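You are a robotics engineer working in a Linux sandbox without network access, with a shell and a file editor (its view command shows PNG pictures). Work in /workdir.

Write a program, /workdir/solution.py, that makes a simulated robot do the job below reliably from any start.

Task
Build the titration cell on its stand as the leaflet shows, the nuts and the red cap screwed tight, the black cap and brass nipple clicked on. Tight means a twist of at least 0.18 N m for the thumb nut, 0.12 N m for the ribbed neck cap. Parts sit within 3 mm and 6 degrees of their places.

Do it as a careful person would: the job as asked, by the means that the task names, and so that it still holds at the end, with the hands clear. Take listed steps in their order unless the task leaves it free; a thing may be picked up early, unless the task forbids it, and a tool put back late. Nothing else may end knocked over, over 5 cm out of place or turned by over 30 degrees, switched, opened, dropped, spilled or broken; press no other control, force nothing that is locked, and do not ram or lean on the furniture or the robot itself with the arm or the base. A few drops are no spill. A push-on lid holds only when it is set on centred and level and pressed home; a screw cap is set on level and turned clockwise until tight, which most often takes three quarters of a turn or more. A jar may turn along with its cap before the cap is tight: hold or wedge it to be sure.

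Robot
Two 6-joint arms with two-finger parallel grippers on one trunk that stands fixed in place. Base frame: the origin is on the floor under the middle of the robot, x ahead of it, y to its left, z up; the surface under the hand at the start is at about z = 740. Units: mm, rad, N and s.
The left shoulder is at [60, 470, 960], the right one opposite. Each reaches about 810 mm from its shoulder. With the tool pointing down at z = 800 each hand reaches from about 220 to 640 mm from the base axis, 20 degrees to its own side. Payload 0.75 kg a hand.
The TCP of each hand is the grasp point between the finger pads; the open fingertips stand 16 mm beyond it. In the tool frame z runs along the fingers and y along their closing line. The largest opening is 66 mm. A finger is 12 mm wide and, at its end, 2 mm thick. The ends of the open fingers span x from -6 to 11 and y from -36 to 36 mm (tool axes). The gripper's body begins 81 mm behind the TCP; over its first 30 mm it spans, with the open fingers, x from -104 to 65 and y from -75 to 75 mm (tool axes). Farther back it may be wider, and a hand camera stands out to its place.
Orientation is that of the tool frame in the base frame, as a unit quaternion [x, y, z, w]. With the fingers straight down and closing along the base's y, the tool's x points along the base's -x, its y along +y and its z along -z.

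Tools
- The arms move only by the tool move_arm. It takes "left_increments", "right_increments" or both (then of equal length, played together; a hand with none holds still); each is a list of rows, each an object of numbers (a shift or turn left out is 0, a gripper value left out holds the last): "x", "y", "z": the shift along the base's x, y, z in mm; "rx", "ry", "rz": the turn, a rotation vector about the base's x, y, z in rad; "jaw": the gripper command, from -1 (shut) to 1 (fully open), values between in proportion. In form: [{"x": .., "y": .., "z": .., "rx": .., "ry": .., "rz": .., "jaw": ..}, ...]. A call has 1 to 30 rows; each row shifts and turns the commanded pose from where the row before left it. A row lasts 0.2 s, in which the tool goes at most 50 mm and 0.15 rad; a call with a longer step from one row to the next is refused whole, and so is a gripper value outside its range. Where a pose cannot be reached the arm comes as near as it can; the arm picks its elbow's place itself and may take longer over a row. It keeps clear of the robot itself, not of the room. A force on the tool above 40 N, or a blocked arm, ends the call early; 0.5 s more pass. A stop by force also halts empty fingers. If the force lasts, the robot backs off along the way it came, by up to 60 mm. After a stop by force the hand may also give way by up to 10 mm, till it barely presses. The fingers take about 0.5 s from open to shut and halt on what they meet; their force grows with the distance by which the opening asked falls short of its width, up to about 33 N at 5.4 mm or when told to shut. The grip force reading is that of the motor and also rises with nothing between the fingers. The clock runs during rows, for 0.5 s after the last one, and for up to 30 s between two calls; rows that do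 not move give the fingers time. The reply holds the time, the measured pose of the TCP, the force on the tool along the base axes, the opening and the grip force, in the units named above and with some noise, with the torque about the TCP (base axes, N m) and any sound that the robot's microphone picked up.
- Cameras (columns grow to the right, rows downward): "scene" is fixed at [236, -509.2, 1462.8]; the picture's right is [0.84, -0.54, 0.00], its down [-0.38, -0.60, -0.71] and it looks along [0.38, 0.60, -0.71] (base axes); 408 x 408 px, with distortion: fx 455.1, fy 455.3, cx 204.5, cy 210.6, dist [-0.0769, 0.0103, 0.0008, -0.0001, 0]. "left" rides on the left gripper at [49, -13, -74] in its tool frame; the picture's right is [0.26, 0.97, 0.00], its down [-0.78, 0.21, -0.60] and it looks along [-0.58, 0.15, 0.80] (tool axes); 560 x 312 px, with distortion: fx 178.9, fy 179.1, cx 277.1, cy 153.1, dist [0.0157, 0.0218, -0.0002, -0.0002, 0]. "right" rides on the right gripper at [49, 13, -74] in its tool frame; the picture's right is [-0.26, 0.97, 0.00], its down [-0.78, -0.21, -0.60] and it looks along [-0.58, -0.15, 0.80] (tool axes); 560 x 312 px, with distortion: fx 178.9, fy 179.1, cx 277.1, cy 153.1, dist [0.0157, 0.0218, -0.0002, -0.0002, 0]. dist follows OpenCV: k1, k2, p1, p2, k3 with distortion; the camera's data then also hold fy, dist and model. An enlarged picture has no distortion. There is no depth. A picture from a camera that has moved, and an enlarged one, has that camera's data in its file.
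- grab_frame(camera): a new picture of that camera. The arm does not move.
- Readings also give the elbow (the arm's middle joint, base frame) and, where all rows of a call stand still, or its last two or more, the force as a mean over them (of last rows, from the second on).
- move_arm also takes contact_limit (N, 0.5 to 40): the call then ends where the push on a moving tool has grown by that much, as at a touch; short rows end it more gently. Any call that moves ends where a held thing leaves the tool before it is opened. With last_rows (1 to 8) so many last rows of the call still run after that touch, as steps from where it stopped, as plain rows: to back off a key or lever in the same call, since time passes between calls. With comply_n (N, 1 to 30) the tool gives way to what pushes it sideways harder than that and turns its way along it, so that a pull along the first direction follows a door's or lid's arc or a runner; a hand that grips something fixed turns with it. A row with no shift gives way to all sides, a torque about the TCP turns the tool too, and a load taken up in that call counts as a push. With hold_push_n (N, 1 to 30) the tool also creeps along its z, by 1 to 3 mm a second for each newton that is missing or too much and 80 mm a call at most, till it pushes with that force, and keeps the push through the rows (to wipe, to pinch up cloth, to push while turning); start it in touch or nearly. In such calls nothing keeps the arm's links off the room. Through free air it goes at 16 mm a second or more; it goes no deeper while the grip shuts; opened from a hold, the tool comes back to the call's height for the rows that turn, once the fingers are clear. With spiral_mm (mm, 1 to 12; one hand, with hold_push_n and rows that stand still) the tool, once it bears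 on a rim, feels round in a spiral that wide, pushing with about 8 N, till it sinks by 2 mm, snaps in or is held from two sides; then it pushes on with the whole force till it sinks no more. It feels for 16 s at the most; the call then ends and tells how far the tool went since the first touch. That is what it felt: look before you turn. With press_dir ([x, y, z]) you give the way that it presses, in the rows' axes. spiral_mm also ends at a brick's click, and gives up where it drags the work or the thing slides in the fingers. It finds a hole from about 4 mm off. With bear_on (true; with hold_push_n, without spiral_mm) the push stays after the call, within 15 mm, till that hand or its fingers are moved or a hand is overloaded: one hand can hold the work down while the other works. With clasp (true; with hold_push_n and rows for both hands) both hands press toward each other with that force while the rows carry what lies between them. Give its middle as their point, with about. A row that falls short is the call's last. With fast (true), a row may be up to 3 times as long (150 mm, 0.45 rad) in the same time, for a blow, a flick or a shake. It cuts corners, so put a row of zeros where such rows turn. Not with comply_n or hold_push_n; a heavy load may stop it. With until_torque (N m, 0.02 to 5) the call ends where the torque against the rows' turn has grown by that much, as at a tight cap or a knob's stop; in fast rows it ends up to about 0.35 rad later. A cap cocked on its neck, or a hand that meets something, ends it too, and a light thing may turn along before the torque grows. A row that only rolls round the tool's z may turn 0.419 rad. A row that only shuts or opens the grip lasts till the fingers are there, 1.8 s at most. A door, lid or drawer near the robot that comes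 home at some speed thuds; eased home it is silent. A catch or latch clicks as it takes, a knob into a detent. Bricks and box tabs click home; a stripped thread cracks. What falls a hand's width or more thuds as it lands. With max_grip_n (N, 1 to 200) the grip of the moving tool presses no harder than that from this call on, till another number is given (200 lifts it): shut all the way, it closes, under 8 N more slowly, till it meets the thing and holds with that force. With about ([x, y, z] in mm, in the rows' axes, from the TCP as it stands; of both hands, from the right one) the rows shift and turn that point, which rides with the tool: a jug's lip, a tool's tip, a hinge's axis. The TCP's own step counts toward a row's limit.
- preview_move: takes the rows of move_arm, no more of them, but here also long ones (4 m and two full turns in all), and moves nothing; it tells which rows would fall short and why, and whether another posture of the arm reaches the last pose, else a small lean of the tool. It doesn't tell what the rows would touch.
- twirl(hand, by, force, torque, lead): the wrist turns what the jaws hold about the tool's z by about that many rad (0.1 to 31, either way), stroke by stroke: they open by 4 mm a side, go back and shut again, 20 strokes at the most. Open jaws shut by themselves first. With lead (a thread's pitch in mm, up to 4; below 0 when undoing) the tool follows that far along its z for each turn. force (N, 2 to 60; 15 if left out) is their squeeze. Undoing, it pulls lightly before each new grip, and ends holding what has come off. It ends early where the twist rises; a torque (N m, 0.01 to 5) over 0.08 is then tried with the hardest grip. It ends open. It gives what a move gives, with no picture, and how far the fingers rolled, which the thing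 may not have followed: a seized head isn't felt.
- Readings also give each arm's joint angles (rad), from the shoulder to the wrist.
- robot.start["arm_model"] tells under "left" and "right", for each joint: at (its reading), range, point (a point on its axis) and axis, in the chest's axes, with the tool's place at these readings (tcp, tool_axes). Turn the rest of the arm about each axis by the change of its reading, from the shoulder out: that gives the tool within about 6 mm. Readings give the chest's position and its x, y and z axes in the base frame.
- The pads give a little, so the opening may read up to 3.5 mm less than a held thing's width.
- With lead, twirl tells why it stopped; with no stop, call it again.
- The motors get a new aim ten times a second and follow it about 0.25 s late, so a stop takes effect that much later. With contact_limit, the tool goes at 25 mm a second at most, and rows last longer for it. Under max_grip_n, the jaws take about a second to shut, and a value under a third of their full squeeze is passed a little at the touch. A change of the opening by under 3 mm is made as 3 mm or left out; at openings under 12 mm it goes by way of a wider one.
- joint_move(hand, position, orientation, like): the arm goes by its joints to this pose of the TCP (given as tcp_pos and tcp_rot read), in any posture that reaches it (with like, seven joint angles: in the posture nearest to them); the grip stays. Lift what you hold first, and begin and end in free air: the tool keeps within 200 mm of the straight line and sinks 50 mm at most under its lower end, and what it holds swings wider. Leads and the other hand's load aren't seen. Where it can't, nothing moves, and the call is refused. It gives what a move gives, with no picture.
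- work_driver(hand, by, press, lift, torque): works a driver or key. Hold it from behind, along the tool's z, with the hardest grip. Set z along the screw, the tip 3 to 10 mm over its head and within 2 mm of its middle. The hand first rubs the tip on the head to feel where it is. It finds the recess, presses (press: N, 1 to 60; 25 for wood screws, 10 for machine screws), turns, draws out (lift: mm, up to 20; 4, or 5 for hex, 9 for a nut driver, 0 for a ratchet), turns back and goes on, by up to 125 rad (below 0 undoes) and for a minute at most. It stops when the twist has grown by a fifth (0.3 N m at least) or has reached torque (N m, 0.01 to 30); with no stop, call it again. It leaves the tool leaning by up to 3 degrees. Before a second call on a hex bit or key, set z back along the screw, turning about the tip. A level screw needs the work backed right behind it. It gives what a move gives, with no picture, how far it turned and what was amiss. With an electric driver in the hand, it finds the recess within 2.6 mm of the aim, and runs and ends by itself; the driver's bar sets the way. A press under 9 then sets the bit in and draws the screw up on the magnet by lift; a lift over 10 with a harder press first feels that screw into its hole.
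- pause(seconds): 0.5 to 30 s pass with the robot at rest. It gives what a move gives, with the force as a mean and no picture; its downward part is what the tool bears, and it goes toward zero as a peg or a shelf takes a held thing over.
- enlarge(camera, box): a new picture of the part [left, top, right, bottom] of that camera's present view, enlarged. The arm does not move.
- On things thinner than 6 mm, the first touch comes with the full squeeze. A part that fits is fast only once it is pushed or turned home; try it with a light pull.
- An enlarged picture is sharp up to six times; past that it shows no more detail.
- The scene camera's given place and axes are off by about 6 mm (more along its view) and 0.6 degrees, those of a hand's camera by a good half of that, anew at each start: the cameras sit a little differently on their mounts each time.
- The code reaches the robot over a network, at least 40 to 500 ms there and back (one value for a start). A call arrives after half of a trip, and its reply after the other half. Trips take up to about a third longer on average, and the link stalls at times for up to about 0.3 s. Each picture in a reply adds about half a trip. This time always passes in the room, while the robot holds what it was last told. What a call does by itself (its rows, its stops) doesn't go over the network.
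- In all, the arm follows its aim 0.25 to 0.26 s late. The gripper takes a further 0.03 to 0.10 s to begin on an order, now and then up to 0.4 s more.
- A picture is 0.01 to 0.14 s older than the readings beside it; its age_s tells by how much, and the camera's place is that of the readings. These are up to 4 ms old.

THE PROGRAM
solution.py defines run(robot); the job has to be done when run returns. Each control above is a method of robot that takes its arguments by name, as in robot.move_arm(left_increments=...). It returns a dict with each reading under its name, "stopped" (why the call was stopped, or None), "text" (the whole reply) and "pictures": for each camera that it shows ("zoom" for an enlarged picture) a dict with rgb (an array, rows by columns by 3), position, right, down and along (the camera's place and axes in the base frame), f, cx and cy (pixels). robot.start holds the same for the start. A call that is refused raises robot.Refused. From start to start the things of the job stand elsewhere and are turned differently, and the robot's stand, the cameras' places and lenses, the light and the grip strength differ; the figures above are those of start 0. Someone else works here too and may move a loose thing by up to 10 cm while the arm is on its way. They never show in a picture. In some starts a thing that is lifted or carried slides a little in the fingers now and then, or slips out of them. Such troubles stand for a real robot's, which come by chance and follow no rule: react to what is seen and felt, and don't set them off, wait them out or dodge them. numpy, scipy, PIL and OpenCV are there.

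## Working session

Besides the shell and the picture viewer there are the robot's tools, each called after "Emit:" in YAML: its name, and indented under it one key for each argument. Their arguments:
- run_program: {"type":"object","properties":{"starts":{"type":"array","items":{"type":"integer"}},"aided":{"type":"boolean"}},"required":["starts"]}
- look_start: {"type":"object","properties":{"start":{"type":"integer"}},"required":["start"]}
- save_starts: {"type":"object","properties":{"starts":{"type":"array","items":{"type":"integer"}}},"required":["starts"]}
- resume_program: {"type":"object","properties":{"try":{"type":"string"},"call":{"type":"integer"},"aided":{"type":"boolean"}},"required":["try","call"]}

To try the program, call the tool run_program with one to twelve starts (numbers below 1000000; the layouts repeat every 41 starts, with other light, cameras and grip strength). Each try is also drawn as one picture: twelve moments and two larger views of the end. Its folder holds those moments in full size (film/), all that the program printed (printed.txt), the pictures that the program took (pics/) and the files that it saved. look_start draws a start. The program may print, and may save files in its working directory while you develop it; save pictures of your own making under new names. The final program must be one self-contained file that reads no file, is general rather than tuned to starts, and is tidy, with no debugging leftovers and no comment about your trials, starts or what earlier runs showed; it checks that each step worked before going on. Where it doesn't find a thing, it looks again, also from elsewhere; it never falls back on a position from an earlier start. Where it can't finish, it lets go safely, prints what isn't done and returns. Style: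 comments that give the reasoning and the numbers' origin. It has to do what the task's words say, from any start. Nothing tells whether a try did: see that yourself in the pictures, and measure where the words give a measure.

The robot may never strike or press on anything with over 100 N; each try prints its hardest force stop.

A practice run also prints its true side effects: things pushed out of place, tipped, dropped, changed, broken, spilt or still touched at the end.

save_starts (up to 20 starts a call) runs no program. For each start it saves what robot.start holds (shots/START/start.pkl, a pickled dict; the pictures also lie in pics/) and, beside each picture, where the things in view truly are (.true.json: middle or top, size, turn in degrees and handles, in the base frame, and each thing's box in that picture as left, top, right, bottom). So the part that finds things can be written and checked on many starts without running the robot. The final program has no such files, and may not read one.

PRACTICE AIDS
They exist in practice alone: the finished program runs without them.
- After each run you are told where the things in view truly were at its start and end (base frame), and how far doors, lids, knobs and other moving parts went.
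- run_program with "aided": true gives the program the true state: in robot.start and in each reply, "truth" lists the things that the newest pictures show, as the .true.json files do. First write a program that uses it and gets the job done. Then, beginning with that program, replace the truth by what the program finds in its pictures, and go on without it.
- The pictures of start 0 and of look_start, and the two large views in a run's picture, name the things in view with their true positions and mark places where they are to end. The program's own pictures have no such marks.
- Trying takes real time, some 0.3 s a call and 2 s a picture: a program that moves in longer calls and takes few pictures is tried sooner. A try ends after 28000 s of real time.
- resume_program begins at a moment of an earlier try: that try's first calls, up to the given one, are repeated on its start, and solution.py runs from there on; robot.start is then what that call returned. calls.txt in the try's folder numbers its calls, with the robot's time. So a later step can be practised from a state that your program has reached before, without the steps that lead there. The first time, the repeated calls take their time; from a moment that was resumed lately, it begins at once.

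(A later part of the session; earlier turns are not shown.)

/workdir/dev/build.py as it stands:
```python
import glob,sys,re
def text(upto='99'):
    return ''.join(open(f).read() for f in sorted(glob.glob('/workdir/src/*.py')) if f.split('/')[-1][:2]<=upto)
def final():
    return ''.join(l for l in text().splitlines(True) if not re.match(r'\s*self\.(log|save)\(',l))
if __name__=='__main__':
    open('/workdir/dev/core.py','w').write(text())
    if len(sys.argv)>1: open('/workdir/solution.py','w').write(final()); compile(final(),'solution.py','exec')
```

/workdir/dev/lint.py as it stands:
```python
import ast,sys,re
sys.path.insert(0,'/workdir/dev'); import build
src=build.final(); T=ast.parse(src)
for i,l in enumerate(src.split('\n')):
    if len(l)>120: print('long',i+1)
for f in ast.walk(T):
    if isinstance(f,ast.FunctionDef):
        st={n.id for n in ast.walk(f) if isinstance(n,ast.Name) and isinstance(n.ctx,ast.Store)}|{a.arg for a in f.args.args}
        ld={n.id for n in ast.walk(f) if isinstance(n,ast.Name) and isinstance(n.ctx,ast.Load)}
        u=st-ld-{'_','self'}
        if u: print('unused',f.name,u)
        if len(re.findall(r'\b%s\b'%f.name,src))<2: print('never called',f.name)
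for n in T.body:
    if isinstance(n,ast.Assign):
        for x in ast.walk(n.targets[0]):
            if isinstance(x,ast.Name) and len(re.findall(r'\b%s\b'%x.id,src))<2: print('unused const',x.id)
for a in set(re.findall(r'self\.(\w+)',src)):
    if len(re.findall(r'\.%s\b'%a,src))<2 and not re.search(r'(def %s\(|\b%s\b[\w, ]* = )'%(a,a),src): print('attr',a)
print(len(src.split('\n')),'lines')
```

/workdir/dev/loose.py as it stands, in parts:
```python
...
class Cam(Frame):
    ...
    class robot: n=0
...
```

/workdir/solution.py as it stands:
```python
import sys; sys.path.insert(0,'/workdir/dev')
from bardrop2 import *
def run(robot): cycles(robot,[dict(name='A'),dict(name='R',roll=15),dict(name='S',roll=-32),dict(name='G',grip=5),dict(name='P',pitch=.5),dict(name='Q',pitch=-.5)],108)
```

```bash
cd /workdir && grep -n "CUP\b\|^BAR\|STIR" -A6 src/20_parts.py | head -80
```

```text
126:CUP = Kind([Lathe([(0, 0), (25, 0), (25, 16), (33, 28), (33, 74.6), (31, 74.6), (31, 29), (23, 17), (23, 3), (0, 3)],
127-                  glass=True, plain=(2, 3, 5, 6, 7, 8), lines=[(33, z) for z in (34.5, 46.5, 58.5)])],
128-           Grip((62, 74.6), 3.5, wall=32, end=1), bold=0.85, spare=Grip((0, 14), 52, end=-1))
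129-GASKET = Kind([Lathe([(35.2, -6), (37.4, -6), (37.4, 3.9), (30.2, 3.9), (30.2, 0), (35.2, 0)])],
130-              Grip((-0.3, 3.9), 7.2, wall=33.8), ORANGE, (0, 0, 0, 45), bold=1.2)
131-SPACER = Kind([Lathe([(4.4, 0), (8.95, 0), (8.95, 79.3), (6.2, 79.3), (4.4, 77)])], Grip((52, 75), 17.8),
132-              patch=(0, 0, 40, 24))
133:STIR_BAR = Kind([rod((2.2, 0), (3.85, 1.3), (4.45, 4), (4.45, 21), (3.85, 23.7), (2.2, 25), plain=(3, 4))],
134-                Grip((8, 17), 8.9), patch=(0, 0, 12.5, 9))
135-NUT = Kind([Lathe([(4.32, 0), (7.8, 0), (7.8, 5), (13.7, 5), (13.7, 15.9), (4.32, 15.9)])],
136-           Grip((3.5, 15.7), 27.6), BLACK)
137-SEPTUM = Kind([rod((3.4, -9.15), (4.44, -8.2), (4.44, 0), (7.32, 0), (7.32, 5.7))],
138-              Grip((0, 5.7), 14.6), TAN, bold=0.9)
139-RED_CAP = Kind([Lathe([(8.3, 0), (12.42, 0), (12.42, 19.75), (4.4, 19.75), (4.4, 16.3), (8.3, 16.3)])],
--
166:           "stir bar": (STIR_BAR, 27.5, 27.5), "stopper": (STOPPER, 82.5, 27.5)}
167-HOLES = {"gas inlet": (GAS_INLET, -75), "generator": (GENERATOR, -25),
168-         "bead tube": (BEAD_TUBE, 25), "indicator": (INDICATOR, 75)}
169-# In the order of the search: what has been found is not taken for something smaller.
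170-LOOSE = {"head": HEAD, "gasket": GASKET, "red cap": RED_CAP, "first nut": NUT, "second nut": NUT,
171:         "black cap": BLACK_CAP, "nipple": NIPPLE, "cup": CUP}
172-
173-# The gripper in the tool's axes, carved from pictures of it. A finger's y
174-# counts from its inner face.
175-FINGER = Hull([(x, y, z) for z, xs, ys in (
176-    (16, (-1.5, 8.5), (0, 2)), (0, (-8, 12.5), (0, 8.5)), (-30, (-21, 22), (2, 22)),
177-    (-48, (-28, 30), (4, 25.5)), (-70, (-21, 22), (5, 27))) for x in xs for y in ys])
```

```bash
cd /workdir && cat dev/bardrop2.py; python3 - <<'E'
import glob,numpy as np
rows=[]
for k,f in enumerate(sorted(glob.glob('/workdir/runs/099_*/drops.txt'))):
    rows+=[(l.split()[0],k,*map(float,l.split()[1:])) for l in open(f)]
N=np.array([r[0] for r in rows]); A=np.array([r[1:] for r in rows])
k,pitch,ok,gap,al,ac,rot,tilt,n,cx,cy,cz=A[:,:12].T
bad=(ok==0)|(np.hypot(al,ac)>3.5)|(abs(rot)>6)
for x in 'AGPQ':
    m=N==x
    print(x,'pitch mean %.2f sd %.2f'%(pitch[m].mean(),pitch[m].std()),[ '%d/%d'%((bad&m&(k==r)).sum(),(m&(k==r)).sum()) for r in range(7)])
    print('   bad:',[(int(kk),round(p,2),round(a,1),round(c,1),round(r)) for kk,p,a,c,r in zip(k[m&bad],pitch[m&bad],al[m&bad],ac[m&bad],rot[m&bad])])
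E
```

```text
from go import *
import core
Fit.run=__import__('harness')._run      # no overlays
def cycles(robot,variants,count):
    g=Rig(Log(robot)); g.flaws=[]; g.save=lambda n:None
    g.survey(); bar=g.named['stir bar']; kind=bar.kind
    g.persist(bar,None,lambda: g.put_down(bar) or True)
    out=open('drops.txt','w'); rng=np.random.default_rng(int(abs(bar.p[0])*1000))
    bodies=[t.body() for t in g.things if t is not bar]
    grid=np.array([[x,y,TABLE+5] for x in range(320,520,15) for y in range(-300,400,15)])
    free=np.array([min(b.clearance(p[None],90) for b in bodies) for p in grid])
    eff=np.array([np.maximum(g.effort(p+12*EZ,0),g.effort(p+90*EZ,0)) for p in grid])
    k=(free-6*eff.min(1)).argmax(); place=grid[k]; side=g.arms[eff[k].argmin()]
    g.log('place',place,free[k],eff[k]); R=rz(bearing(place-side.shoulder))@ry(np.pi/2)
    todo=itertools.cycle(variants); seats=on_bench(kind,place,R,True)+on_bench(kind,place,rz(np.pi)@R,True)
    def home():
        g.TILTS=Job.TILTS; kind.grips=[kind.grip]; g.shift(bar,g.fetch(bar,seats)); return True
    g.persist(bar,None,home)
    for i in range(count):
        def cycle():
            v=next(todo); d=v.get('off',0)*rng.choice([-1,1])
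            g.TILTS=np.array([0.]); kind.grips=[Grip((8+d,17+d),8.9)]
            way=g.plan(bar,seats)
            if not way.arm or way.ease<-8: home(); return False
            arm,seat=way.arm,way.seat
            arm.send([{}],max_grip_n=v.get('grip',200))
            g.grasp(arm,bar,way.grip,way.hand); Rg=arm.pose()[1]; c=Rg.T@(bar.point(0,0,12.5)-arm.pose()[0])
            bar.grip=way.grip; bar.hand_to(arm,[.1,.1,.1,.001,.001,.001])
            held,Rb=bar.p+bar.R@[0,0,12.5],swing(bar.R[:,2],unit(bar.R[:,2]*[1,0,1]))@bar.R; held[1]=0
            bar.p,bar.R=inverse(squared(kind,inverse((held-Rb@[0,0,12.5],Rb))))
            g.rise(arm,28)
            spin=g.setting(bar,seat)[1]
            goal=g.hand_for(bar,seat,spin,v.get('h',36))
            mid=goal[0]+goal[1]@(bar.p+bar.R@[0,0,12.5]); W=turn(goal[1][:,0]*v.get('roll',0)*DEG)@turn(goal[1][:,1]*v.get('pitch',0)*DEG); goal=(mid+W@(goal[0]-mid),W@goal[1])
            g.go(arm,arm.solve(*raised(goal,20))); g.sink(arm,goal,(10,4,0),9)
            if v.get('light'): arm.send([{'jaw':-1.},{},{}],max_grip_n=v['light'])
            if v.get('wait'): arm.send([{}]*v['wait'])
            gap=arm.gap; p0=bar.point(0,0,12.5); R0=bar.pose()[1]; ax=unit(R0[:,2]*[1,1,0]); tx=arm.pose()[1][:,0]
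            pitch=np.arcsin(R0[2,2]*np.sign(ax@tx))/DEG; ax=ax*np.sign(ax@tx); tilt=lean(-arm.pose()[1])/DEG
            arm.held,arm.shut=0.,False
            arm.send([{'jaw':float(2*v.get('open',12.9)/66-1)},{}],**({'max_grip_n':200} if v.get('light') or v.get('grip') else {}))
            Rl=rz(bearing(R0[:,2]))@ry(np.pi/2); q=np.r_[p0[:2],TABLE+4.45]
            bar.put(None,q-Rl[:,2]*12.5,Rl,[3,3,0.3,0.02,0.02,0.1])
            if arm.gap<28: arm.jaw(30)
            view=arm.camera.shoot(q[None],45)
            guesses=[(None,q+d*ax-(rz(a)@Rl)[:,2]*12.5,rz(a)@Rl) for d in (0,-4,4,-8,8,-12,12,-18,18,-25,25) for a in (0,.25,-.25)]
            ok=g.try_out(view,bar,guesses,[3,3,0.3,0.02,0.02,0.15])
            d=bar.point(0,0,12.5)-q
            print(v['name'],round(pitch,2),int(bool(ok)),gap,round(d@ax,1),round(d@np.cross(EZ,ax),1),round(np.arcsin(bar.pose()[1][:,2]@np.cross(EZ,ax))/DEG,1),round(tilt),g.robot.n,*c.round(1),file=out,flush=True)
            if not ok: raise Hitch('lost')
            return True
        try: g.persist(bar,None,cycle)
        except Trouble as e: print(e); break
A pitch mean 0.08 sd 0.23 ['10/26', '0/2', '0/0', '0/14', '4/25', '0/4', '1/5']
   bad: [(0, np.float64(0.26), np.float64(-3.8), np.float64(-0.7), 1), (0, np.float64(0.52), np.float64(-3.2), np.float64(-3.5), -1), (0, np.float64(0.03), np.float64(-22.0), np.float64(-1.3), -1), (0, np.float64(0.13), np.float64(-4.0), np.float64(0.0), 14), (0, np.float64(0.07), np.float64(-12.2), np.float64(6.7), 36), (0, np.float64(-0.02), np.float64(-7.5), np.float64(-1.1), 0), (0, np.float64(0.03), np.float64(-18.0), np.float64(0.0), -14), (0, np.float64(0.01), np.float64(-27.7), np.float64(-0.3), 1), (0, np.float64(0.25), np.float64(-4.3), np.float64(0.0), -5), (0, np.float64(-0.12), np.float64(-4.5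), np.float64(7.1), -15), (4, np.float64(0.35), np.float64(33.8), np.float64(-6.1), -4), (4, np.float64(0.56), np.float64(35.4), np.float64(2.1), 1), (4, np.float64(-0.21), np.float64(25.0), np.float64(0.0), -14), (4, np.float64(0.03), np.float64(25.0), np.float64(0.0), 0), (6, np.float64(0.19), np.float64(-5.8), np.float64(10.6), -7)]
G pitch mean 0.03 sd 0.22 ['5/25', '0/1', '0/0', '3/6', '5/25', '1/4', '1/4']
   bad: [(0, np.float64(0.25), np.float64(-8.0), np.float64(-0.0), -14), (0, np.float64(0.16), np.float64(-25.0), np.float64(-0.0), 14), (0, np.float64(0.03), np.float64(-16.9), np.float64(-1.1), -1), (0, np.float64(0.08), np.float64(-18.0), np.float64(0.0), -14), (0, np.float64(0.08), np.float64(-5.6), np.float64(0.9), -2), (3, np.float64(0.44), np.float64(12.0), np.float64(0.0), 0), (3, np.float64(-0.23), np.float64(-18.0), np.float64(-0.0), -14), (3, np.float64(-0.04), np.float64(6.6), np.float64(-10.4), 4), (4, np.float64(-0.04), np.float64(-4.1), np.float64(3.2), 0), (4, np.float64(0.07), np.float64(25.0), np.float64(0.0), -14), (4, np.float64(-0.08), np.float64(20.4), np.float64(3.3), -7), (4, np.float64(0.03), np.float64(25.0), np.float64(0.0), 14), (4, np.float64(0.31), np.float64(25.0), np.float64(-0.0), 14), (5, np.float64(0.35), np.float64(25.0), np.float64(-0.0), 14), (6, np.float64(-0.3), np.float64(-34.6), np.float64(0.9), 1)]
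P pitch mean 0.51 sd 0.22 ['3/26', '0/1', '0/0', '4/10', '10/24', '0/4', '1/5']
   bad: [(0, np.float64(0.16), np.float64(-11.1), np.float64(-3.2), -14), (0, np.float64(0.26), np.float64(-3.8), np.float64(-0.5), -1), (0, np.float64(1.01), np.float64(-12.0), np.float64(-0.0), -14), (3, np.float64(0.36), np.float64(-10.7), np.float64(-2.0), -5), (3, np.float64(0.75), np.float64(-4.0), np.float64(-0.0), -14), (3, np.float64(0.98), np.float64(24.1), np.float64(-3.7), -14), (3, np.float64(0.1), np.float64(5.0), np.float64(0.1), 0), (4, np.float64(0.79), np.float64(-18.0), np.float64(-0.0), 0), (4, np.float64(0.61), np.float64(18.5), np.float64(-0.2), -5), (4, np.float64(0.63), np.float64(16.3), np.float64(16.3), -3), (4, np.float64(0.78), np.float64(25.0), np.float64(-0.0), 14), (4, np.float64(0.54), np.float64(4.7), np.float64(-5.3), 7), (4, np.float64(0.48), np.float64(25.0), np.float64(-0.0), 0), (4, np.float64(0.5), np.float64(8.3), np.float64(-2.9), 12), (4, np.float64(0.67), np.float64(25.0), np.float64(-0.0), 0), (4, np.float64(0.52), np.float64(9.6), np.float64(6.1), 38), (4, np.float64(0.93), np.float64(29.7), np.float64(-2.2), -2), (6, np.float64(0.47), np.float64(0.0), np.float64(0.0), -14)]
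Q pitch mean -0.38 sd 0.24 ['1/25', '0/1', '0/0', '0/12', '4/24', '1/4', '2/5']
   bad: [(0, np.float64(0.04), np.float64(-5.3), np.float64(-0.7), 1), (4, np.float64(-0.44), np.float64(3.9), np.float64(-1.8), 2), (4, np.float64(-0.49), np.float64(25.0), np.float64(0.0), 14), (4, np.float64(-0.56), np.float64(23.8), np.float64(-1.9), -4), (4, np.float64(-0.63), np.float64(12.0), np.float64(0.0), 14), (5, np.float64(-0.44), np.float64(18.0), np.float64(0.0), 0), (6, np.float64(-0.64), np.float64(-25.0), np.float64(0.0), 14), (6, np.float64(-0.4), np.float64(0.5), np.float64(7.1), 0)]
```

```bash
cd /workdir && python3 dev/build.py x && cmp solution.py /tmp/final_097.py && echo same && python3 dev/lint.py; wc -l solution.py
```

```text
same
2272 lines
2271 solution.py
```

Emit:
run_program:
  starts: [1000,1001,1002,1003,1004,1005,1006,1007,1008,1009]

```text
start 1000: the program ran to its end; ended at 1737 s after 1136 calls; force stops 0; side effects: none; picture: runs/100_start1000/film.png
truly, at the start (base frame, mm): cell stand middle [492.0, 90.0, 813.0], turned -107.0 degrees; cell cup middle [641.0, 249.0, 777.0], turned -97.0 degrees; cell gasket middle [445.0, 234.0, 745.0], turned -92.0 degrees; cell head middle [442.0, 373.0, 754.0], turned -120.0 degrees; spacer middle [543.0, -54.0, 784.0], turned -88.0 degrees; spacer middle [544.0, -109.0, 784.0], turned -88.0 degrees; small stir bar middle [546.0, -164.0, 756.0], turned -88.0 degrees; joint sleeve middle [488.0, -55.0, 754.0], turned -88.0 degrees; joint sleeve middle [489.0, -110.0, 754.0], turned -88.0 degrees; joint sleeve middle [491.0, -165.0, 754.0], turned -88.0 degrees; septum plug middle [492.0, -220.0, 751.0], turned -88.0 degrees; generator electrode middle [665.0, -141.0, 806.0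], turned -99.0 degrees; indicator electrode middle [649.0, -240.0, 810.0], turned -99.0 degrees; gas inlet middle [673.0, -91.0, 807.0], turned -99.0 degrees; bead tube middle [657.0, -190.0, 848.0], turned -99.0 degrees; vent stopper middle [547.0, -219.0, 754.0], turned -88.0 degrees
truly, at the end (base frame, mm): cell stand middle [378.0, 72.0, 813.0], turned -106.0 degrees; cell cup middle [378.0, 71.0, 817.0], turned -132.0 degrees; cell gasket middle [379.0, 72.0, 854.0], turned -111.0 degrees; cell head middle [378.0, 72.0, 873.0], turned -107.0 degrees; spacer middle [362.0, 20.0, 820.0], turned -68.0 degrees; joint sleeve middle [390.0, 52.0, 872.0], turned -56.0 degrees; joint sleeve middle [399.0, 84.0, 872.0], turned -110.0 degrees; joint sleeve middle [367.0, 93.0, 872.0], turned -92.0 degrees; septum plug middle [358.0, 61.0, 886.0], turned -97.0 degrees; generator electrode middle [399.0, 84.0, 859.0], turned -20.0 degrees; indicator electrode middle [390.0, 53.0, 862.0], turned -51.0 degrees; gas inlet middle [368.0, 93.0, 859.0], turned -50.0 degrees; bead tube middle [399.0, 84.0, 928.0], turned -66.0 degrees; vent stopper middle [399.0, 84.0, 959.0], turned -97.0 degrees; thumb nut middle [393.0, 124.0, 881.0], turned -137.0 degrees; thumb nut middle [362.0, 19.0, 881.0], turned -162.0 degrees
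The titration cell is built.

start 1001: the program ran to its end; ended at 1737 s after 1080 calls; force stops 0; side effects: none; picture: runs/100_start1001/film.png
truly, at the start (base frame, mm): cell stand middle [513.0, 78.0, 813.0], turned -92.0 degrees; cell cup middle [608.0, 243.0, 777.0], turned -78.0 degrees; cell gasket middle [332.0, 127.0, 745.0], turned -63.0 degrees; cell head middle [481.0, 366.0, 754.0], turned -83.0 degrees; spacer middle [503.0, -100.0, 784.0], turned -108.0 degrees; spacer middle [486.0, -153.0, 784.0], turned -108.0 degrees; small stir bar middle [469.0, -205.0, 756.0], turned -108.0 degrees; joint sleeve middle [451.0, -83.0, 754.0], turned -108.0 degrees; joint sleeve middle [434.0, -136.0, 754.0], turned -108.0 degrees; joint sleeve middle [417.0, -188.0, 754.0], turned -108.0 degrees; septum plug middle [400.0, -240.0, 751.0], turned -108.0 degrees; generator electrode middle [606.0, -142.0, 806.0], turned -78.0 degrees; indicator electrode middle [627.0, -240.0, 810.0], turned -78.0 degrees; gas inlet middle [595.0, -93.0, 807.0], turned -78.0 degrees; bead tube middle [616.0, -191.0, 848.0], turned -78.0 degrees; vent stopper middle [452.0, -257.0, 754.0], turned -108.0 degrees
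truly, at the end (base frame, mm): cell stand middle [407.0, 105.0, 813.0], turned -94.0 degrees; cell cup middle [408.0, 105.0, 817.0], turned -173.0 degrees; cell gasket middle [409.0, 106.0, 854.0], turned -59.0 degrees; cell head middle [407.0, 106.0, 873.0], turned -94.0 degrees; spacer middle [403.0, 50.0, 820.0], turned -50.0 degrees; joint sleeve middle [425.0, 121.0, 872.0], turned -63.0 degrees; joint sleeve middle [393.0, 123.0, 872.0], turned -19.0 degrees; septum plug middle [390.0, 90.0, 886.0], turned -24.0 degrees; generator electrode middle [425.0, 122.0, 859.0], turned -10.0 degrees; indicator electrode middle [423.0, 88.0, 862.0], turned -42.0 degrees; gas inlet middle [393.0, 123.0, 859.0], turned -28.0 degrees; bead tube middle [425.0, 121.0, 928.0], turned -1.0 degrees; vent stopper middle [425.0, 122.0, 959.0], turned -21.0 degrees; thumb nut middle [411.0, 160.0, 881.0], turned -131.0 degrees; thumb nut middle [404.0, 50.0, 881.0], turned 177.0 degrees; ribbed neck cap middle [390.0, 90.0, 887.0], turned 149.0 degrees
The titration cell is built.

start 1002: the program ran to its end; ended at 1859 s after 1235 calls; force stops 0; side effects: none; picture: runs/100_start1002/film.png
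truly, at the start (base frame, mm): cell stand middle [448.0, 64.0, 813.0], turned -84.0 degrees; cell cup middle [584.0, 106.0, 777.0], turned -70.0 degrees; cell gasket middle [361.0, 222.0, 745.0], turned -54.0 degrees; cell head middle [477.0, 392.0, 754.0], turned -113.0 degrees; spacer middle [496.0, -102.0, 784.0], turned -104.0 degrees; spacer middle [483.0, -156.0, 784.0], turned -104.0 degrees; small stir bar middle [470.0, -209.0, 756.0], turned -104.0 degrees; joint sleeve middle [443.0, -89.0, 754.0], turned -104.0 degrees; joint sleeve middle [430.0, -143.0, 754.0], turned -104.0 degrees; joint sleeve middle [417.0, -196.0, 754.0], turned -104.0 degrees; septum plug middle [404.0, -250.0, 751.0], turned -104.0 degrees; generator electrode middle [625.0, -98.0, 806.0], turned -102.0 degrees; indicator electrode middle [604.0, -196.0, 810.0], turned -102.0 degrees; gas inlet middle [635.0, -49.0, 807.0], turned -102.0 degrees; bead tube middle [615.0, -147.0, 848.0], turned -102.0 degrees; vent stopper middle [458.0, -263.0, 754.0], turned -104.0 degrees
truly, at the end (base frame, mm): cell stand middle [361.0, 25.0, 813.0], turned -86.0 degrees; cell cup middle [362.0, 26.0, 817.0], turned -71.0 degrees; cell gasket middle [363.0, 26.0, 854.0], turned -70.0 degrees; cell head middle [361.0, 25.0, 873.0], turned -86.0 degrees; spacer middle [366.0, -30.0, 820.0], turned -85.0 degrees; small stir bar middle [362.0, 25.0, 788.0], turned -176.0 degrees; joint sleeve middle [379.0, 10.0, 872.0], turned -158.0 degrees; joint sleeve middle [377.0, 43.0, 872.0], turned -131.0 degrees; joint sleeve middle [344.0, 41.0, 872.0], turned -54.0 degrees; septum plug middle [346.0, 8.0, 886.0], turned -130.0 degrees; generator electrode middle [378.0, 43.0, 859.0], turned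 -23.0 degrees; indicator electrode middle [379.0, 10.0, 862.0], turned -84.0 degrees; gas inlet middle [344.0, 41.0, 859.0], turned -52.0 degrees; bead tube middle [378.0, 44.0, 928.0], turned -74.0 degrees; vent stopper middle [378.0, 44.0, 959.0], turned -132.0 degrees; thumb nut middle [365.0, -30.0, 881.0], turned 9.0 degrees
The titration cell is built.

start 1003: the program ran to its end; ended at 1776 s after 1076 calls; force stops 0; side effects: none; picture: runs/100_start1003/film.png
truly, at the start (base frame, mm): cell stand middle [487.0, 63.0, 813.0], turned -104.0 degrees; cell cup middle [615.0, 232.0, 777.0], turned -113.0 degrees; cell gasket middle [402.0, 229.0, 745.0], turned -64.0 degrees; cell head middle [381.0, 397.0, 754.0], turned -98.0 degrees; spacer middle [468.0, -105.0, 784.0], turned -96.0 degrees; spacer middle [462.0, -159.0, 784.0], turned -96.0 degrees; small stir bar middle [457.0, -214.0, 756.0], turned -96.0 degrees; joint sleeve middle [413.0, -99.0, 754.0], turned -96.0 degrees; joint sleeve middle [407.0, -154.0, 754.0], turned -96.0 degrees; joint sleeve middle [402.0, -209.0, 754.0], turned -96.0 degrees; septum plug middle [397.0, -264.0, 751.0], turned -96.0 degrees; generator electrode middle [598.0, -163.0, 806.0], turned -75.0 degrees; indicator electrode middle [623.0, -259.0, 810.0], turned -75.0 degrees; gas inlet middle [585.0, -114.0, 807.0], turned -75.0 degrees; bead tube middle [611.0, -211.0, 848.0], turned -75.0 degrees; vent stopper middle [451.0, -269.0, 754.0], turned -96.0 degrees
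truly, at the end (base frame, mm): cell stand middle [379.0, 28.0, 813.0], turned -100.0 degrees; cell cup middle [379.0, 27.0, 817.0], turned 137.0 degrees; cell gasket middle [380.0, 27.0, 854.0], turned -86.0 degrees; cell head middle [379.0, 27.0, 873.0], turned -100.0 degrees; spacer middle [370.0, -26.0, 820.0], turned -79.0 degrees; small stir bar middle [379.0, 27.0, 788.0], turned -11.0 degrees; joint sleeve middle [392.0, 8.0, 872.0], turned -152.0 degrees; joint sleeve middle [399.0, 41.0, 872.0], turned -120.0 degrees; joint sleeve middle [366.0, 47.0, 872.0], turned -115.0 degrees; septum plug middle [360.0, 14.0, 886.0], turned -111.0 degrees; generator electrode middle [399.0, 41.0, 859.0], turned -48.0 degrees; indicator electrode middle [392.0, 8.0, 862.0], turned -65.0 degrees; gas inlet middle [365.0, 47.0, 859.0], turned -62.0 degrees; bead tube middle [399.0, 41.0, 928.0], turned -44.0 degrees; vent stopper middle [399.0, 41.0, 959.0], turned -119.0 degrees; thumb nut middle [389.0, 82.0, 881.0], turned -118.0 degrees
The titration cell is built.

start 1004: the program ran to its end; ended at 1778 s after 1178 calls; force stops 0; side effects: none; picture: runs/100_start1004/film.png
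truly, at the start (base frame, mm): cell stand middle [463.0, 87.0, 813.0], turned -66.0 degrees; cell cup middle [619.0, 177.0, 777.0], turned -116.0 degrees; cell gasket middle [426.0, 238.0, 745.0], turned -90.0 degrees; cell head middle [431.0, 405.0, 754.0], turned -102.0 degrees; spacer middle [546.0, -122.0, 784.0], turned -116.0 degrees; spacer middle [522.0, -171.0, 784.0], turned -116.0 degrees; small stir bar middle [498.0, -220.0, 756.0], turned -116.0 degrees; joint sleeve middle [497.0, -97.0, 754.0], turned -116.0 degrees; joint sleeve middle [473.0, -147.0, 754.0], turned -116.0 degrees; joint sleeve middle [448.0, -196.0, 754.0], turned -116.0 degrees; septum plug middle [424.0, -245.0, 751.0], turned -116.0 degrees; generator electrode middle [659.0, -161.0, 806.0], turned -98.0 degrees; indicator electrode middle [644.0, -260.0, 810.0], turned -98.0 degrees; gas inlet middle [666.0, -111.0, 807.0], turned -98.0 degrees; bead tube middle [652.0, -210.0, 848.0], turned -98.0 degrees; vent stopper middle [473.0, -270.0, 754.0], turned -116.0 degrees
truly, at the end (base frame, mm): cell stand middle [387.0, -3.0, 813.0], turned -66.0 degrees; cell cup middle [388.0, -4.0, 817.0], turned -154.0 degrees; cell gasket middle [387.0, -5.0, 854.0], turned -145.0 degrees; cell head middle [387.0, -4.0, 873.0], turned -66.0 degrees; spacer middle [365.0, 47.0, 820.0], turned -97.0 degrees; spacer middle [410.0, -54.0, 820.0], turned -104.0 degrees; small stir bar middle [388.0, -5.0, 788.0], turned 13.0 degrees; joint sleeve middle [409.0, -13.0, 872.0], turned -91.0 degrees; joint sleeve middle [396.0, 18.0, 872.0], turned -57.0 degrees; joint sleeve middle [365.0, 4.0, 872.0], turned -39.0 degrees; septum plug middle [379.0, -26.0, 886.0], turned -91.0 degrees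; generator electrode middle [397.0, 18.0, 859.0], turned -70.0 degrees; indicator electrode middle [410.0, -13.0, 862.0], turned -41.0 degrees; gas inlet middle [366.0, 4.0, 859.0], turned -34.0 degrees; bead tube middle [397.0, 18.0, 928.0], turned -66.0 degrees; vent stopper middle [397.0, 19.0, 959.0], turned -47.0 degrees
The titration cell is built.

start 1005: the program ran to its end; ended at 1782 s after 1032 calls; force stops 0; side effects: none; picture: runs/100_start1005/film.png
truly, at the start (base frame, mm): cell stand middle [501.0, 84.0, 813.0], turned -75.0 degrees; cell cup middle [664.0, 143.0, 777.0], turned -104.0 degrees; cell gasket middle [462.0, 234.0, 745.0], turned -96.0 degrees; cell head middle [352.0, 299.0, 754.0], turned -80.0 degrees; spacer middle [524.0, -84.0, 784.0], turned -108.0 degrees; spacer middle [507.0, -137.0, 784.0], turned -108.0 degrees; small stir bar middle [490.0, -189.0, 756.0], turned -108.0 degrees; joint sleeve middle [472.0, -67.0, 754.0], turned -108.0 degrees; joint sleeve middle [455.0, -120.0, 754.0], turned -108.0 degrees; joint sleeve middle [438.0, -172.0, 754.0], turned -108.0 degrees; septum plug middle [421.0, -224.0, 751.0], turned -108.0 degrees; generator electrode middle [657.0, -49.0, 806.0], turned -89.0 degrees; indicator electrode middle [659.0, -149.0, 810.0], turned -89.0 degrees; gas inlet middle [656.0, 1.0, 807.0], turned -89.0 degrees; bead tube middle [658.0, -99.0, 848.0], turned -89.0 degrees; vent stopper middle [473.0, -241.0, 754.0], turned -108.0 degrees
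truly, at the end (base frame, mm): cell stand middle [382.0, 91.0, 813.0], turned -73.0 degrees; cell cup middle [382.0, 91.0, 817.0], turned -85.0 degrees; cell gasket middle [383.0, 91.0, 854.0], turned -118.0 degrees; cell head middle [382.0, 91.0, 873.0], turned -73.0 degrees; spacer middle [366.0, 144.0, 820.0], turned -43.0 degrees; spacer middle [398.0, 39.0, 820.0], turned -110.0 degrees; small stir bar middle [382.0, 92.0, 788.0], turned 15.0 degrees; joint sleeve middle [402.0, 80.0, 872.0], turned -178.0 degrees; joint sleeve middle [393.0, 112.0, 872.0], turned -118.0 degrees; joint sleeve middle [362.0, 102.0, 872.0], turned -88.0 degrees; septum plug middle [371.0, 70.0, 886.0], turned -137.0 degrees; generator electrode middle [393.0, 113.0, 859.0], turned -26.0 degrees; indicator electrode middle [402.0, 80.0, 862.0], turned -95.0 degrees; gas inlet middle [361.0, 103.0, 859.0], turned -139.0 degrees; bead tube middle [393.0, 113.0, 928.0], turned -60.0 degrees; vent stopper middle [393.0, 113.0, 959.0], turned -134.0 degrees
The titration cell is built.

start 1006: the program ran to its end; ended at 1809 s after 1115 calls; force stops 0; side effects: none; picture: runs/100_start1006/film.png
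truly, at the start (base frame, mm): cell stand middle [449.0, 61.0, 813.0], turned -95.0 degrees; cell cup middle [640.0, 166.0, 777.0], turned -98.0 degrees; cell gasket middle [417.0, 233.0, 745.0], turned -58.0 degrees; cell head middle [439.0, 380.0, 754.0], turned -108.0 degrees; spacer middle [499.0, -70.0, 784.0], turned -76.0 degrees; spacer middle [512.0, -123.0, 784.0], turned -76.0 degrees; small stir bar middle [525.0, -177.0, 756.0], turned -76.0 degrees; joint sleeve middle [446.0, -83.0, 754.0], turned -76.0 degrees; joint sleeve middle [459.0, -136.0, 754.0], turned -76.0 degrees; joint sleeve middle [472.0, -190.0, 754.0], turned -76.0 degrees; septum plug middle [485.0, -243.0, 751.0], turned -76.0 degrees; generator electrode middle [638.0, -58.0, 806.0], turned -74.0 degrees; indicator electrode middle [665.0, -155.0, 810.0], turned -74.0 degrees; gas inlet middle [624.0, -10.0, 807.0], turned -74.0 degrees; bead tube middle [651.0, -107.0, 848.0], turned -74.0 degrees; vent stopper middle [538.0, -230.0, 754.0], turned -76.0 degrees
truly, at the end (base frame, mm): cell stand middle [403.0, 94.0, 813.0], turned -115.0 degrees; cell cup middle [402.0, 94.0, 817.0], turned -100.0 degrees; cell gasket middle [402.0, 95.0, 854.0], turned -81.0 degrees; cell head middle [402.0, 94.0, 873.0], turned -115.0 degrees; spacer middle [426.0, 144.0, 820.0], turned -112.0 degrees; spacer middle [379.0, 45.0, 820.0], turned -88.0 degrees; small stir bar middle [402.0, 94.0, 788.0], turned 154.0 degrees; joint sleeve middle [410.0, 72.0, 872.0], turned -62.0 degrees; joint sleeve middle [424.0, 103.0, 872.0], turned -71.0 degrees; joint sleeve middle [395.0, 115.0, 872.0], turned -104.0 degrees; septum plug middle [380.0, 86.0, 886.0], turned -104.0 degrees; generator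 electrode middle [424.0, 103.0, 859.0], turned -30.0 degrees; indicator electrode middle [411.0, 73.0, 862.0], turned -34.0 degrees; gas inlet middle [395.0, 115.0, 859.0], turned -132.0 degrees; bead tube middle [424.0, 103.0, 928.0], turned -48.0 degrees; vent stopper middle [424.0, 103.0, 959.0], turned -88.0 degrees
The titration cell is built.

start 1007: the program ran to its end; ended at 1807 s after 1055 calls; force stops 0; side effects: none; picture: runs/100_start1007/film.png
truly, at the start (base frame, mm): cell stand middle [497.0, 63.0, 813.0], turned -92.0 degrees; cell cup middle [616.0, 243.0, 777.0], turned -82.0 degrees; cell gasket middle [350.0, 160.0, 745.0], turned -119.0 degrees; cell head middle [416.0, 412.0, 754.0], turned -98.0 degrees; spacer middle [446.0, -118.0, 784.0], turned -117.0 degrees; spacer middle [420.0, -167.0, 784.0], turned -117.0 degrees; small stir bar middle [395.0, -215.0, 756.0], turned -117.0 degrees; joint sleeve middle [397.0, -92.0, 754.0], turned -117.0 degrees; joint sleeve middle [371.0, -141.0, 754.0], turned -117.0 degrees; joint sleeve middle [346.0, -190.0, 754.0], turned -117.0 degrees; septum plug middle [321.0, -239.0, 751.0], turned -117.0 degrees; generator electrode middle [594.0, -171.0, 806.0], turned -79.0 degrees; indicator electrode middle [614.0, -269.0, 810.0], turned -79.0 degrees; gas inlet middle [584.0, -122.0, 807.0], turned -79.0 degrees; bead tube middle [604.0, -220.0, 848.0], turned -79.0 degrees; vent stopper middle [370.0, -264.0, 754.0], turned -117.0 degrees
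truly, at the end (base frame, mm): cell stand middle [404.0, 102.0, 813.0], turned -96.0 degrees; cell cup middle [405.0, 102.0, 817.0], turned -97.0 degrees; cell gasket middle [405.0, 102.0, 854.0], turned -125.0 degrees; cell head middle [404.0, 102.0, 873.0], turned -96.0 degrees; spacer middle [411.0, 156.0, 820.0], turned -143.0 degrees; spacer middle [398.0, 48.0, 820.0], turned -142.0 degrees; small stir bar middle [405.0, 103.0, 788.0], turned 172.0 degrees; joint sleeve middle [419.0, 84.0, 872.0], turned 160.0 degrees; joint sleeve middle [423.0, 117.0, 872.0], turned -111.0 degrees; joint sleeve middle [389.0, 121.0, 872.0], turned -141.0 degrees; septum plug middle [386.0, 87.0, 886.0], turned -24.0 degrees; generator electrode middle [423.0, 117.0, 859.0], turned -10.0 degrees; indicator electrode middle [419.0, 84.0, 862.0], turned -46.0 degrees; gas inlet middle [389.0, 121.0, 859.0], turned -74.0 degrees; bead tube middle [423.0, 117.0, 928.0], turned -84.0 degrees; vent stopper middle [422.0, 117.0, 959.0], turned -18.0 degrees
The titration cell is built.

start 1008: the program ran to its end; ended at 2244 s after 1175 calls; force stops 0; side effects: none; picture: runs/100_start1008/film.png
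truly, at the start (base frame, mm): cell stand middle [513.0, 61.0, 813.0], turned -107.0 degrees; cell cup middle [633.0, 229.0, 777.0], turned -65.0 degrees; cell gasket middle [429.0, 251.0, 745.0], turned -96.0 degrees; cell head middle [453.0, 398.0, 754.0], turned -93.0 degrees; spacer middle [496.0, -119.0, 784.0], turned -113.0 degrees; spacer middle [475.0, -169.0, 784.0], turned -113.0 degrees; small stir bar middle [453.0, -220.0, 756.0], turned -113.0 degrees; joint sleeve middle [445.0, -97.0, 754.0], turned -113.0 degrees; joint sleeve middle [424.0, -148.0, 754.0], turned -113.0 degrees; joint sleeve middle [403.0, -199.0, 754.0], turned -113.0 degrees; septum plug middle [381.0, -250.0, 751.0], turned -113.0 degrees; generator electrode middle [629.0, -140.0, 806.0], turned -111.0 degrees; indicator electrode middle [592.0, -233.0, 810.0], turned -111.0 degrees; gas inlet middle [647.0, -93.0, 807.0], turned -111.0 degrees; bead tube middle [610.0, -186.0, 848.0], turned -111.0 degrees; vent stopper middle [432.0, -271.0, 754.0], turned -113.0 degrees
truly, at the end (base frame, mm): cell stand middle [405.0, 90.0, 813.0], turned -115.0 degrees; cell cup middle [406.0, 90.0, 817.0], turned -56.0 degrees; cell gasket middle [406.0, 91.0, 854.0], turned -133.0 degrees; cell head middle [405.0, 91.0, 873.0], turned -115.0 degrees; spacer middle [429.0, 141.0, 820.0], turned -69.0 degrees; spacer middle [382.0, 41.0, 820.0], turned -139.0 degrees; small stir bar middle [406.0, 91.0, 788.0], turned -25.0 degrees; joint sleeve middle [414.0, 69.0, 872.0], turned -100.0 degrees; joint sleeve middle [427.0, 99.0, 872.0], turned 176.0 degrees; joint sleeve middle [397.0, 113.0, 872.0], turned -149.0 degrees; septum plug middle [384.0, 83.0, 886.0], turned -146.0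 degrees; generator electrode middle [427.0, 100.0, 859.0], turned -56.0 degrees; indicator electrode middle [415.0, 69.0, 862.0], turned -89.0 degrees; gas inlet middle [397.0, 113.0, 859.0], turned -96.0 degrees; bead tube middle [428.0, 100.0, 928.0], turned -106.0 degrees; vent stopper middle [427.0, 100.0, 959.0], turned -139.0 degrees
The titration cell is built.

start 1009: the program ran to its end; ended at 1982 s after 1163 calls; force stops 0; side effects: none; picture: runs/100_start1009/film.png
truly, at the start (base frame, mm): cell stand middle [470.0, 53.0, 813.0], turned -97.0 degrees; cell cup middle [654.0, 246.0, 777.0], turned -102.0 degrees; cell gasket middle [432.0, 248.0, 745.0], turned -79.0 degrees; cell head middle [478.0, 388.0, 754.0], turned -74.0 degrees; spacer middle [524.0, -105.0, 784.0], turned -91.0 degrees; spacer middle [523.0, -160.0, 784.0], turned -91.0 degrees; small stir bar middle [522.0, -215.0, 756.0], turned -91.0 degrees; joint sleeve middle [469.0, -103.0, 754.0], turned -91.0 degrees; joint sleeve middle [468.0, -158.0, 754.0], turned -91.0 degrees; joint sleeve middle [467.0, -213.0, 754.0], turned -91.0 degrees; septum plug middle [466.0, -268.0, 751.0], turned -91.0 degrees; generator electrode middle [650.0, -8.0, 806.0], turned -97.0 degrees; indicator electrode middle [638.0, -107.0, 810.0], turned -97.0 degrees; gas inlet middle [656.0, 42.0, 807.0], turned -97.0 degrees; bead tube middle [644.0, -58.0, 848.0], turned -97.0 degrees; vent stopper middle [521.0, -270.0, 754.0], turned -91.0 degrees
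truly, at the end (base frame, mm): cell stand middle [380.0, 27.0, 813.0], turned -97.0 degrees; cell cup middle [380.0, 27.0, 817.0], turned -65.0 degrees; cell gasket middle [380.0, 27.0, 854.0], turned -106.0 degrees; cell head middle [379.0, 28.0, 873.0], turned -97.0 degrees; spacer middle [374.0, -27.0, 820.0], turned -75.0 degrees; small stir bar middle [380.0, 28.0, 788.0], turned 172.0 degrees; joint sleeve middle [393.0, 10.0, 872.0], turned -116.0 degrees; joint sleeve middle [398.0, 43.0, 872.0], turned -22.0 degrees; joint sleeve middle [365.0, 46.0, 872.0], turned -8.0 degrees; septum plug middle [361.0, 14.0, 886.0], turned -70.0 degrees; generator electrode middle [398.0, 43.0, 859.0], turned 3.0 degrees; indicator electrode middle [393.0, 10.0, 862.0], turned -97.0 degrees; gas inlet middle [365.0, 46.0, 859.0], turned -136.0 degrees; bead tube middle [398.0, 44.0, 928.0], turned -89.0 degrees; vent stopper middle [398.0, 44.0, 959.0], turned 4.0 degrees; thumb nut middle [386.0, 82.0, 881.0], turned -153.0 degrees
The titration cell is built.
```

```bash
cd /workdir && cat dev/endview.py; python3 dev/endview.py 100; ls runs/100_start1004 | head -20; wc -l runs/100_start1004/calls.txt
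```

```text
import glob,json,numpy as np,cv2,sys
def pics(d):
    F=sorted(glob.glob(d+'/pics/*_zoom.json'),key=lambda f:int(f.split('/')[-1].split('_')[0]))
    return [(f[:-5]+'.png',json.load(open(f))) for f in F]
def label(f,t,w=390):
    im=cv2.imread(f); im=cv2.resize(im,(w,int(w*im.shape[0]/im.shape[1])),interpolation=cv2.INTER_AREA)
    cv2.putText(im,t,(4,16),0,.55,(0,0,255),2); return im
def grid(T,c,out):
    h=max(t.shape[0] for t in T); w=T[0].shape[1]; M=np.zeros((h*-(-len(T)//c),w*c,3),np.uint8)
    for i,t in enumerate(T): M[i//c*h:i//c*h+t.shape[0],i%c*w:i%c*w+w]=t
    cv2.imwrite(out,M)
T=[];E=[]
for d in sorted(glob.glob('/workdir/runs/%s_*'%sys.argv[1])):
    P=pics(d); s=d.split('start')[-1]; C=[]
    for f,j in P[35:110]:
        ray=np.array(j['along'])+np.array(j['right'])*(280-j['cx'])/j['f']+np.array(j['down'])*(156-j['cy'])/j['f']; ray/=np.linalg.norm(ray)
        t=np.array(j['position'])+230*ray
        if abs(t[2]-800)<12 and 900<j['f']<1400 and 340<t[0]<470 and -20<t[1]<150: C.append((abs(j['f']-1130)/60+abs(t[2]-800)/6,f,j['f']))
    print(s,[(round(c[0],1),c[1].split('/')[-1],c[2]) for c in sorted(C)[:4]])
    if C: T.append(label(min(C)[1],s))
    E+=[label(f,s) for f,_ in P[-2:]]
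grid(T,4,'/tmp/m.png'); grid(E,4,'/tmp/m2.png')
1000 [(np.float64(2.7), '299_zoom.png', 1075.7)]
1001 [(np.float64(0.9), '334_zoom.png', 1078.3)]
1002 [(np.float64(1.3), '304_zoom.png', 1077.0)]
1003 [(np.float64(2.4), '308_zoom.png', 1075.7)]
1004 [(np.float64(1.8), '309_zoom.png', 1077.0)]
1005 [(np.float64(1.1), '305_zoom.png', 1075.7)]
1006 [(np.float64(1.0), '297_zoom.png', 1075.7)]
1007 [(np.float64(2.1), '328_zoom.png', 1077.0)]
1008 [(np.float64(1.0), '310_zoom.png', 1077.0)]
1009 [(np.float64(1.6), '419_zoom.png', 1077.0)]
calls.txt
film
film.png
pics
printed.txt
solution.py
1178 runs/100_start1004/calls.txt
```

View /tmp/m.png

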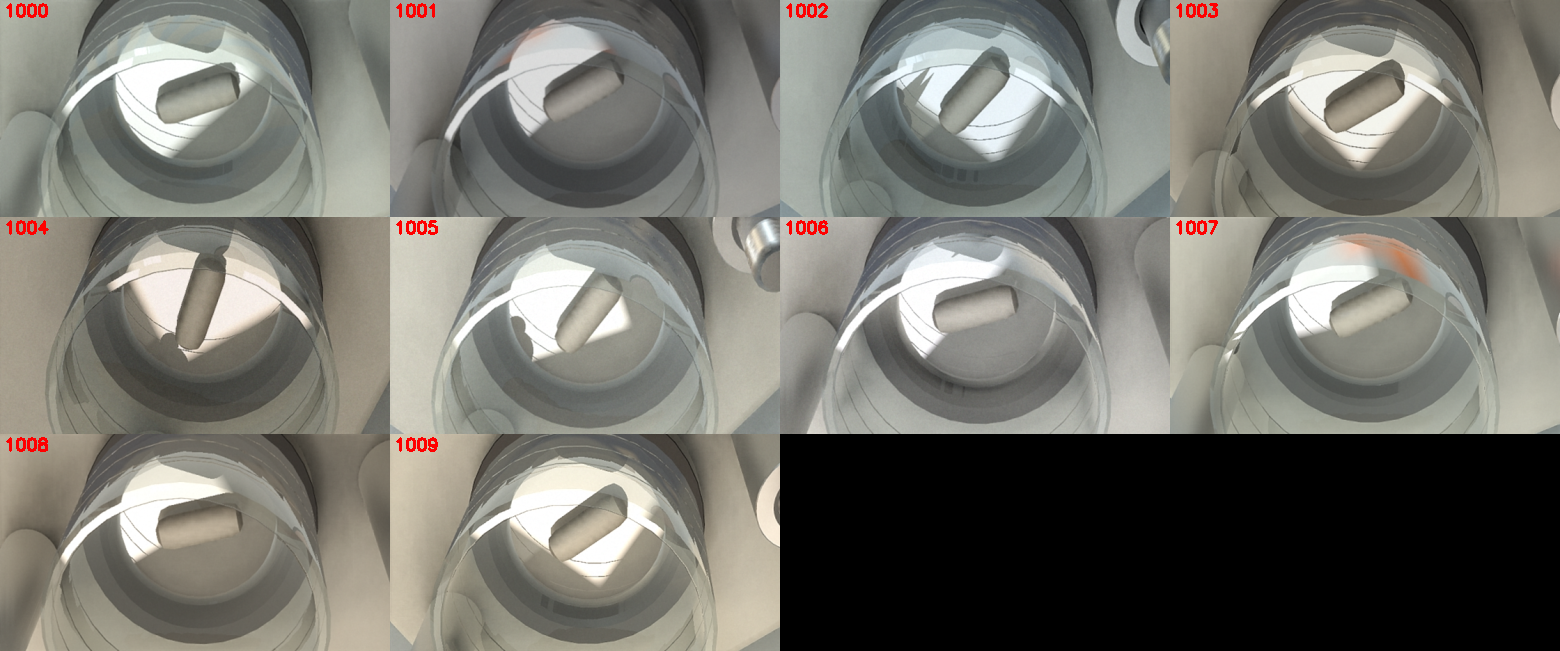

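```bash
cd /workdir && cp solution.py /tmp/final_100.py && cat > solution.py <<'E'
def run(robot):
    r = robot.grab_frame(camera="scene")
    for rep in (robot.start, r):
        for t in rep.get("truth", []):
            if any(k in str(t.get("name")) for k in ("cup", "stir", "stand", "gasket", "head")):
                print({k: v for k, v in t.items() if k in ("name", "middle", "turn", "turned", "turn_deg")} or t)
        print("--")
E
sed -n 300,420p runs/100_start1004/calls.txt | cut -c1-110 | awk 'NR%4==1'
```

```text
300 499.0 s move_arm
304 502.6 s move_arm
308 512.5 s move_arm
312 516.7 s enlarge
316 520.4 s move_arm
320 526.0 s move_arm
324 534.1 s enlarge
328 538.0 s move_arm
332 541.2 s move_arm
336 544.8 s enlarge
340 557.9 s move_arm
344 561.1 s move_arm
348 565.8 s move_arm
352 578.3 s enlarge
356 581.4 s move_arm
360 585.1 s move_arm
364 588.1 s move_arm
368 591.3 s move_arm
372 595.1 s move_arm
376 599.1 s enlarge
380 613.2 s move_arm
384 616.0 s move_arm
388 619.3 s move_arm
392 628.5 s move_arm
396 634.6 s move_arm
400 637.8 s move_arm
404 641.4 s move_arm
408 648.3 s move_arm
412 657.5 s move_arm
416 661.2 s move_arm
420 667.8 s move_arm
```

Emit:
resume_program:
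  try: "100_start1004"
  call: 309
  aided: true

```text
start 1004: the program ran to its end; ended at 515 s after 1 calls; force stops 0; side effects: none; picture: runs/101_start1004/film.png
truly, at the start (base frame, mm): cell stand middle [463.0, 87.0, 813.0], turned -66.0 degrees; cell cup middle [619.0, 177.0, 777.0], turned -116.0 degrees; cell gasket middle [426.0, 238.0, 745.0], turned -90.0 degrees; cell head middle [431.0, 405.0, 754.0], turned -102.0 degrees; spacer middle [546.0, -122.0, 784.0], turned -116.0 degrees; spacer middle [522.0, -171.0, 784.0], turned -116.0 degrees; small stir bar middle [498.0, -220.0, 756.0], turned -116.0 degrees; joint sleeve middle [497.0, -97.0, 754.0], turned -116.0 degrees; joint sleeve middle [473.0, -147.0, 754.0], turned -116.0 degrees; joint sleeve middle [448.0, -196.0, 754.0], turned -116.0 degrees; septum plug middle [424.0, -245.0, 751.0], turned -116.0 degrees; generator electrode middle [659.0, -161.0, 806.0], turned -98.0 degrees; indicator electrode middle [644.0, -260.0, 810.0], turned -98.0 degrees; gas inlet middle [666.0, -111.0, 807.0], turned -98.0 degrees; bead tube middle [652.0, -210.0, 848.0], turned -98.0 degrees; vent stopper middle [473.0, -270.0, 754.0], turned -116.0 degrees
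truly, at the end (base frame, mm): cell stand middle [388.0, 5.0, 813.0], turned -61.0 degrees; cell cup middle [389.0, 4.0, 817.0], turned -137.0 degrees; cell gasket middle [388.0, 3.0, 856.0], turned -136.0 degrees; cell head middle [431.0, 405.0, 754.0], turned -102.0 degrees; spacer middle [361.0, 52.0, 820.0], turned -92.0 degrees; spacer middle [416.0, -43.0, 820.0], turned -98.0 degrees; small stir bar middle [388.0, 3.0, 788.0], turned 30.0 degrees; joint sleeve middle [496.0, -97.0, 754.0], turned -116.0 degrees; joint sleeve middle [472.0, -147.0, 754.0], turned -116.0 degrees; joint sleeve middle [448.0, -196.0, 754.0], turned -116.0 degrees; septum plug middle [424.0, -245.0, 751.0], turned -116.0 degrees; generator electrode middle [659.0, -161.0, 806.0], turned -98.0 degrees; indicator electrode middle [644.0, -260.0, 810.0], turned -98.0 degrees; gas inlet middle [666.0, -111.0, 807.0], turned -98.0 degrees; bead tube middle [652.0, -210.0, 848.0], turned -98.0 degrees; vent stopper middle [473.0, -269.0, 754.0], turned -116.0 degrees
{'name': 'cell stand'}
{'name': 'cell cup'}
{'name': 'cell gasket'}
{'name': 'cell head'}
{'name': 'small stir bar'}
--
{'name': 'cell stand'}
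{'name': 'cell cup'}
{'name': 'cell gasket'}
{'name': 'cell head'}
{'name': 'small stir bar'}
--
```

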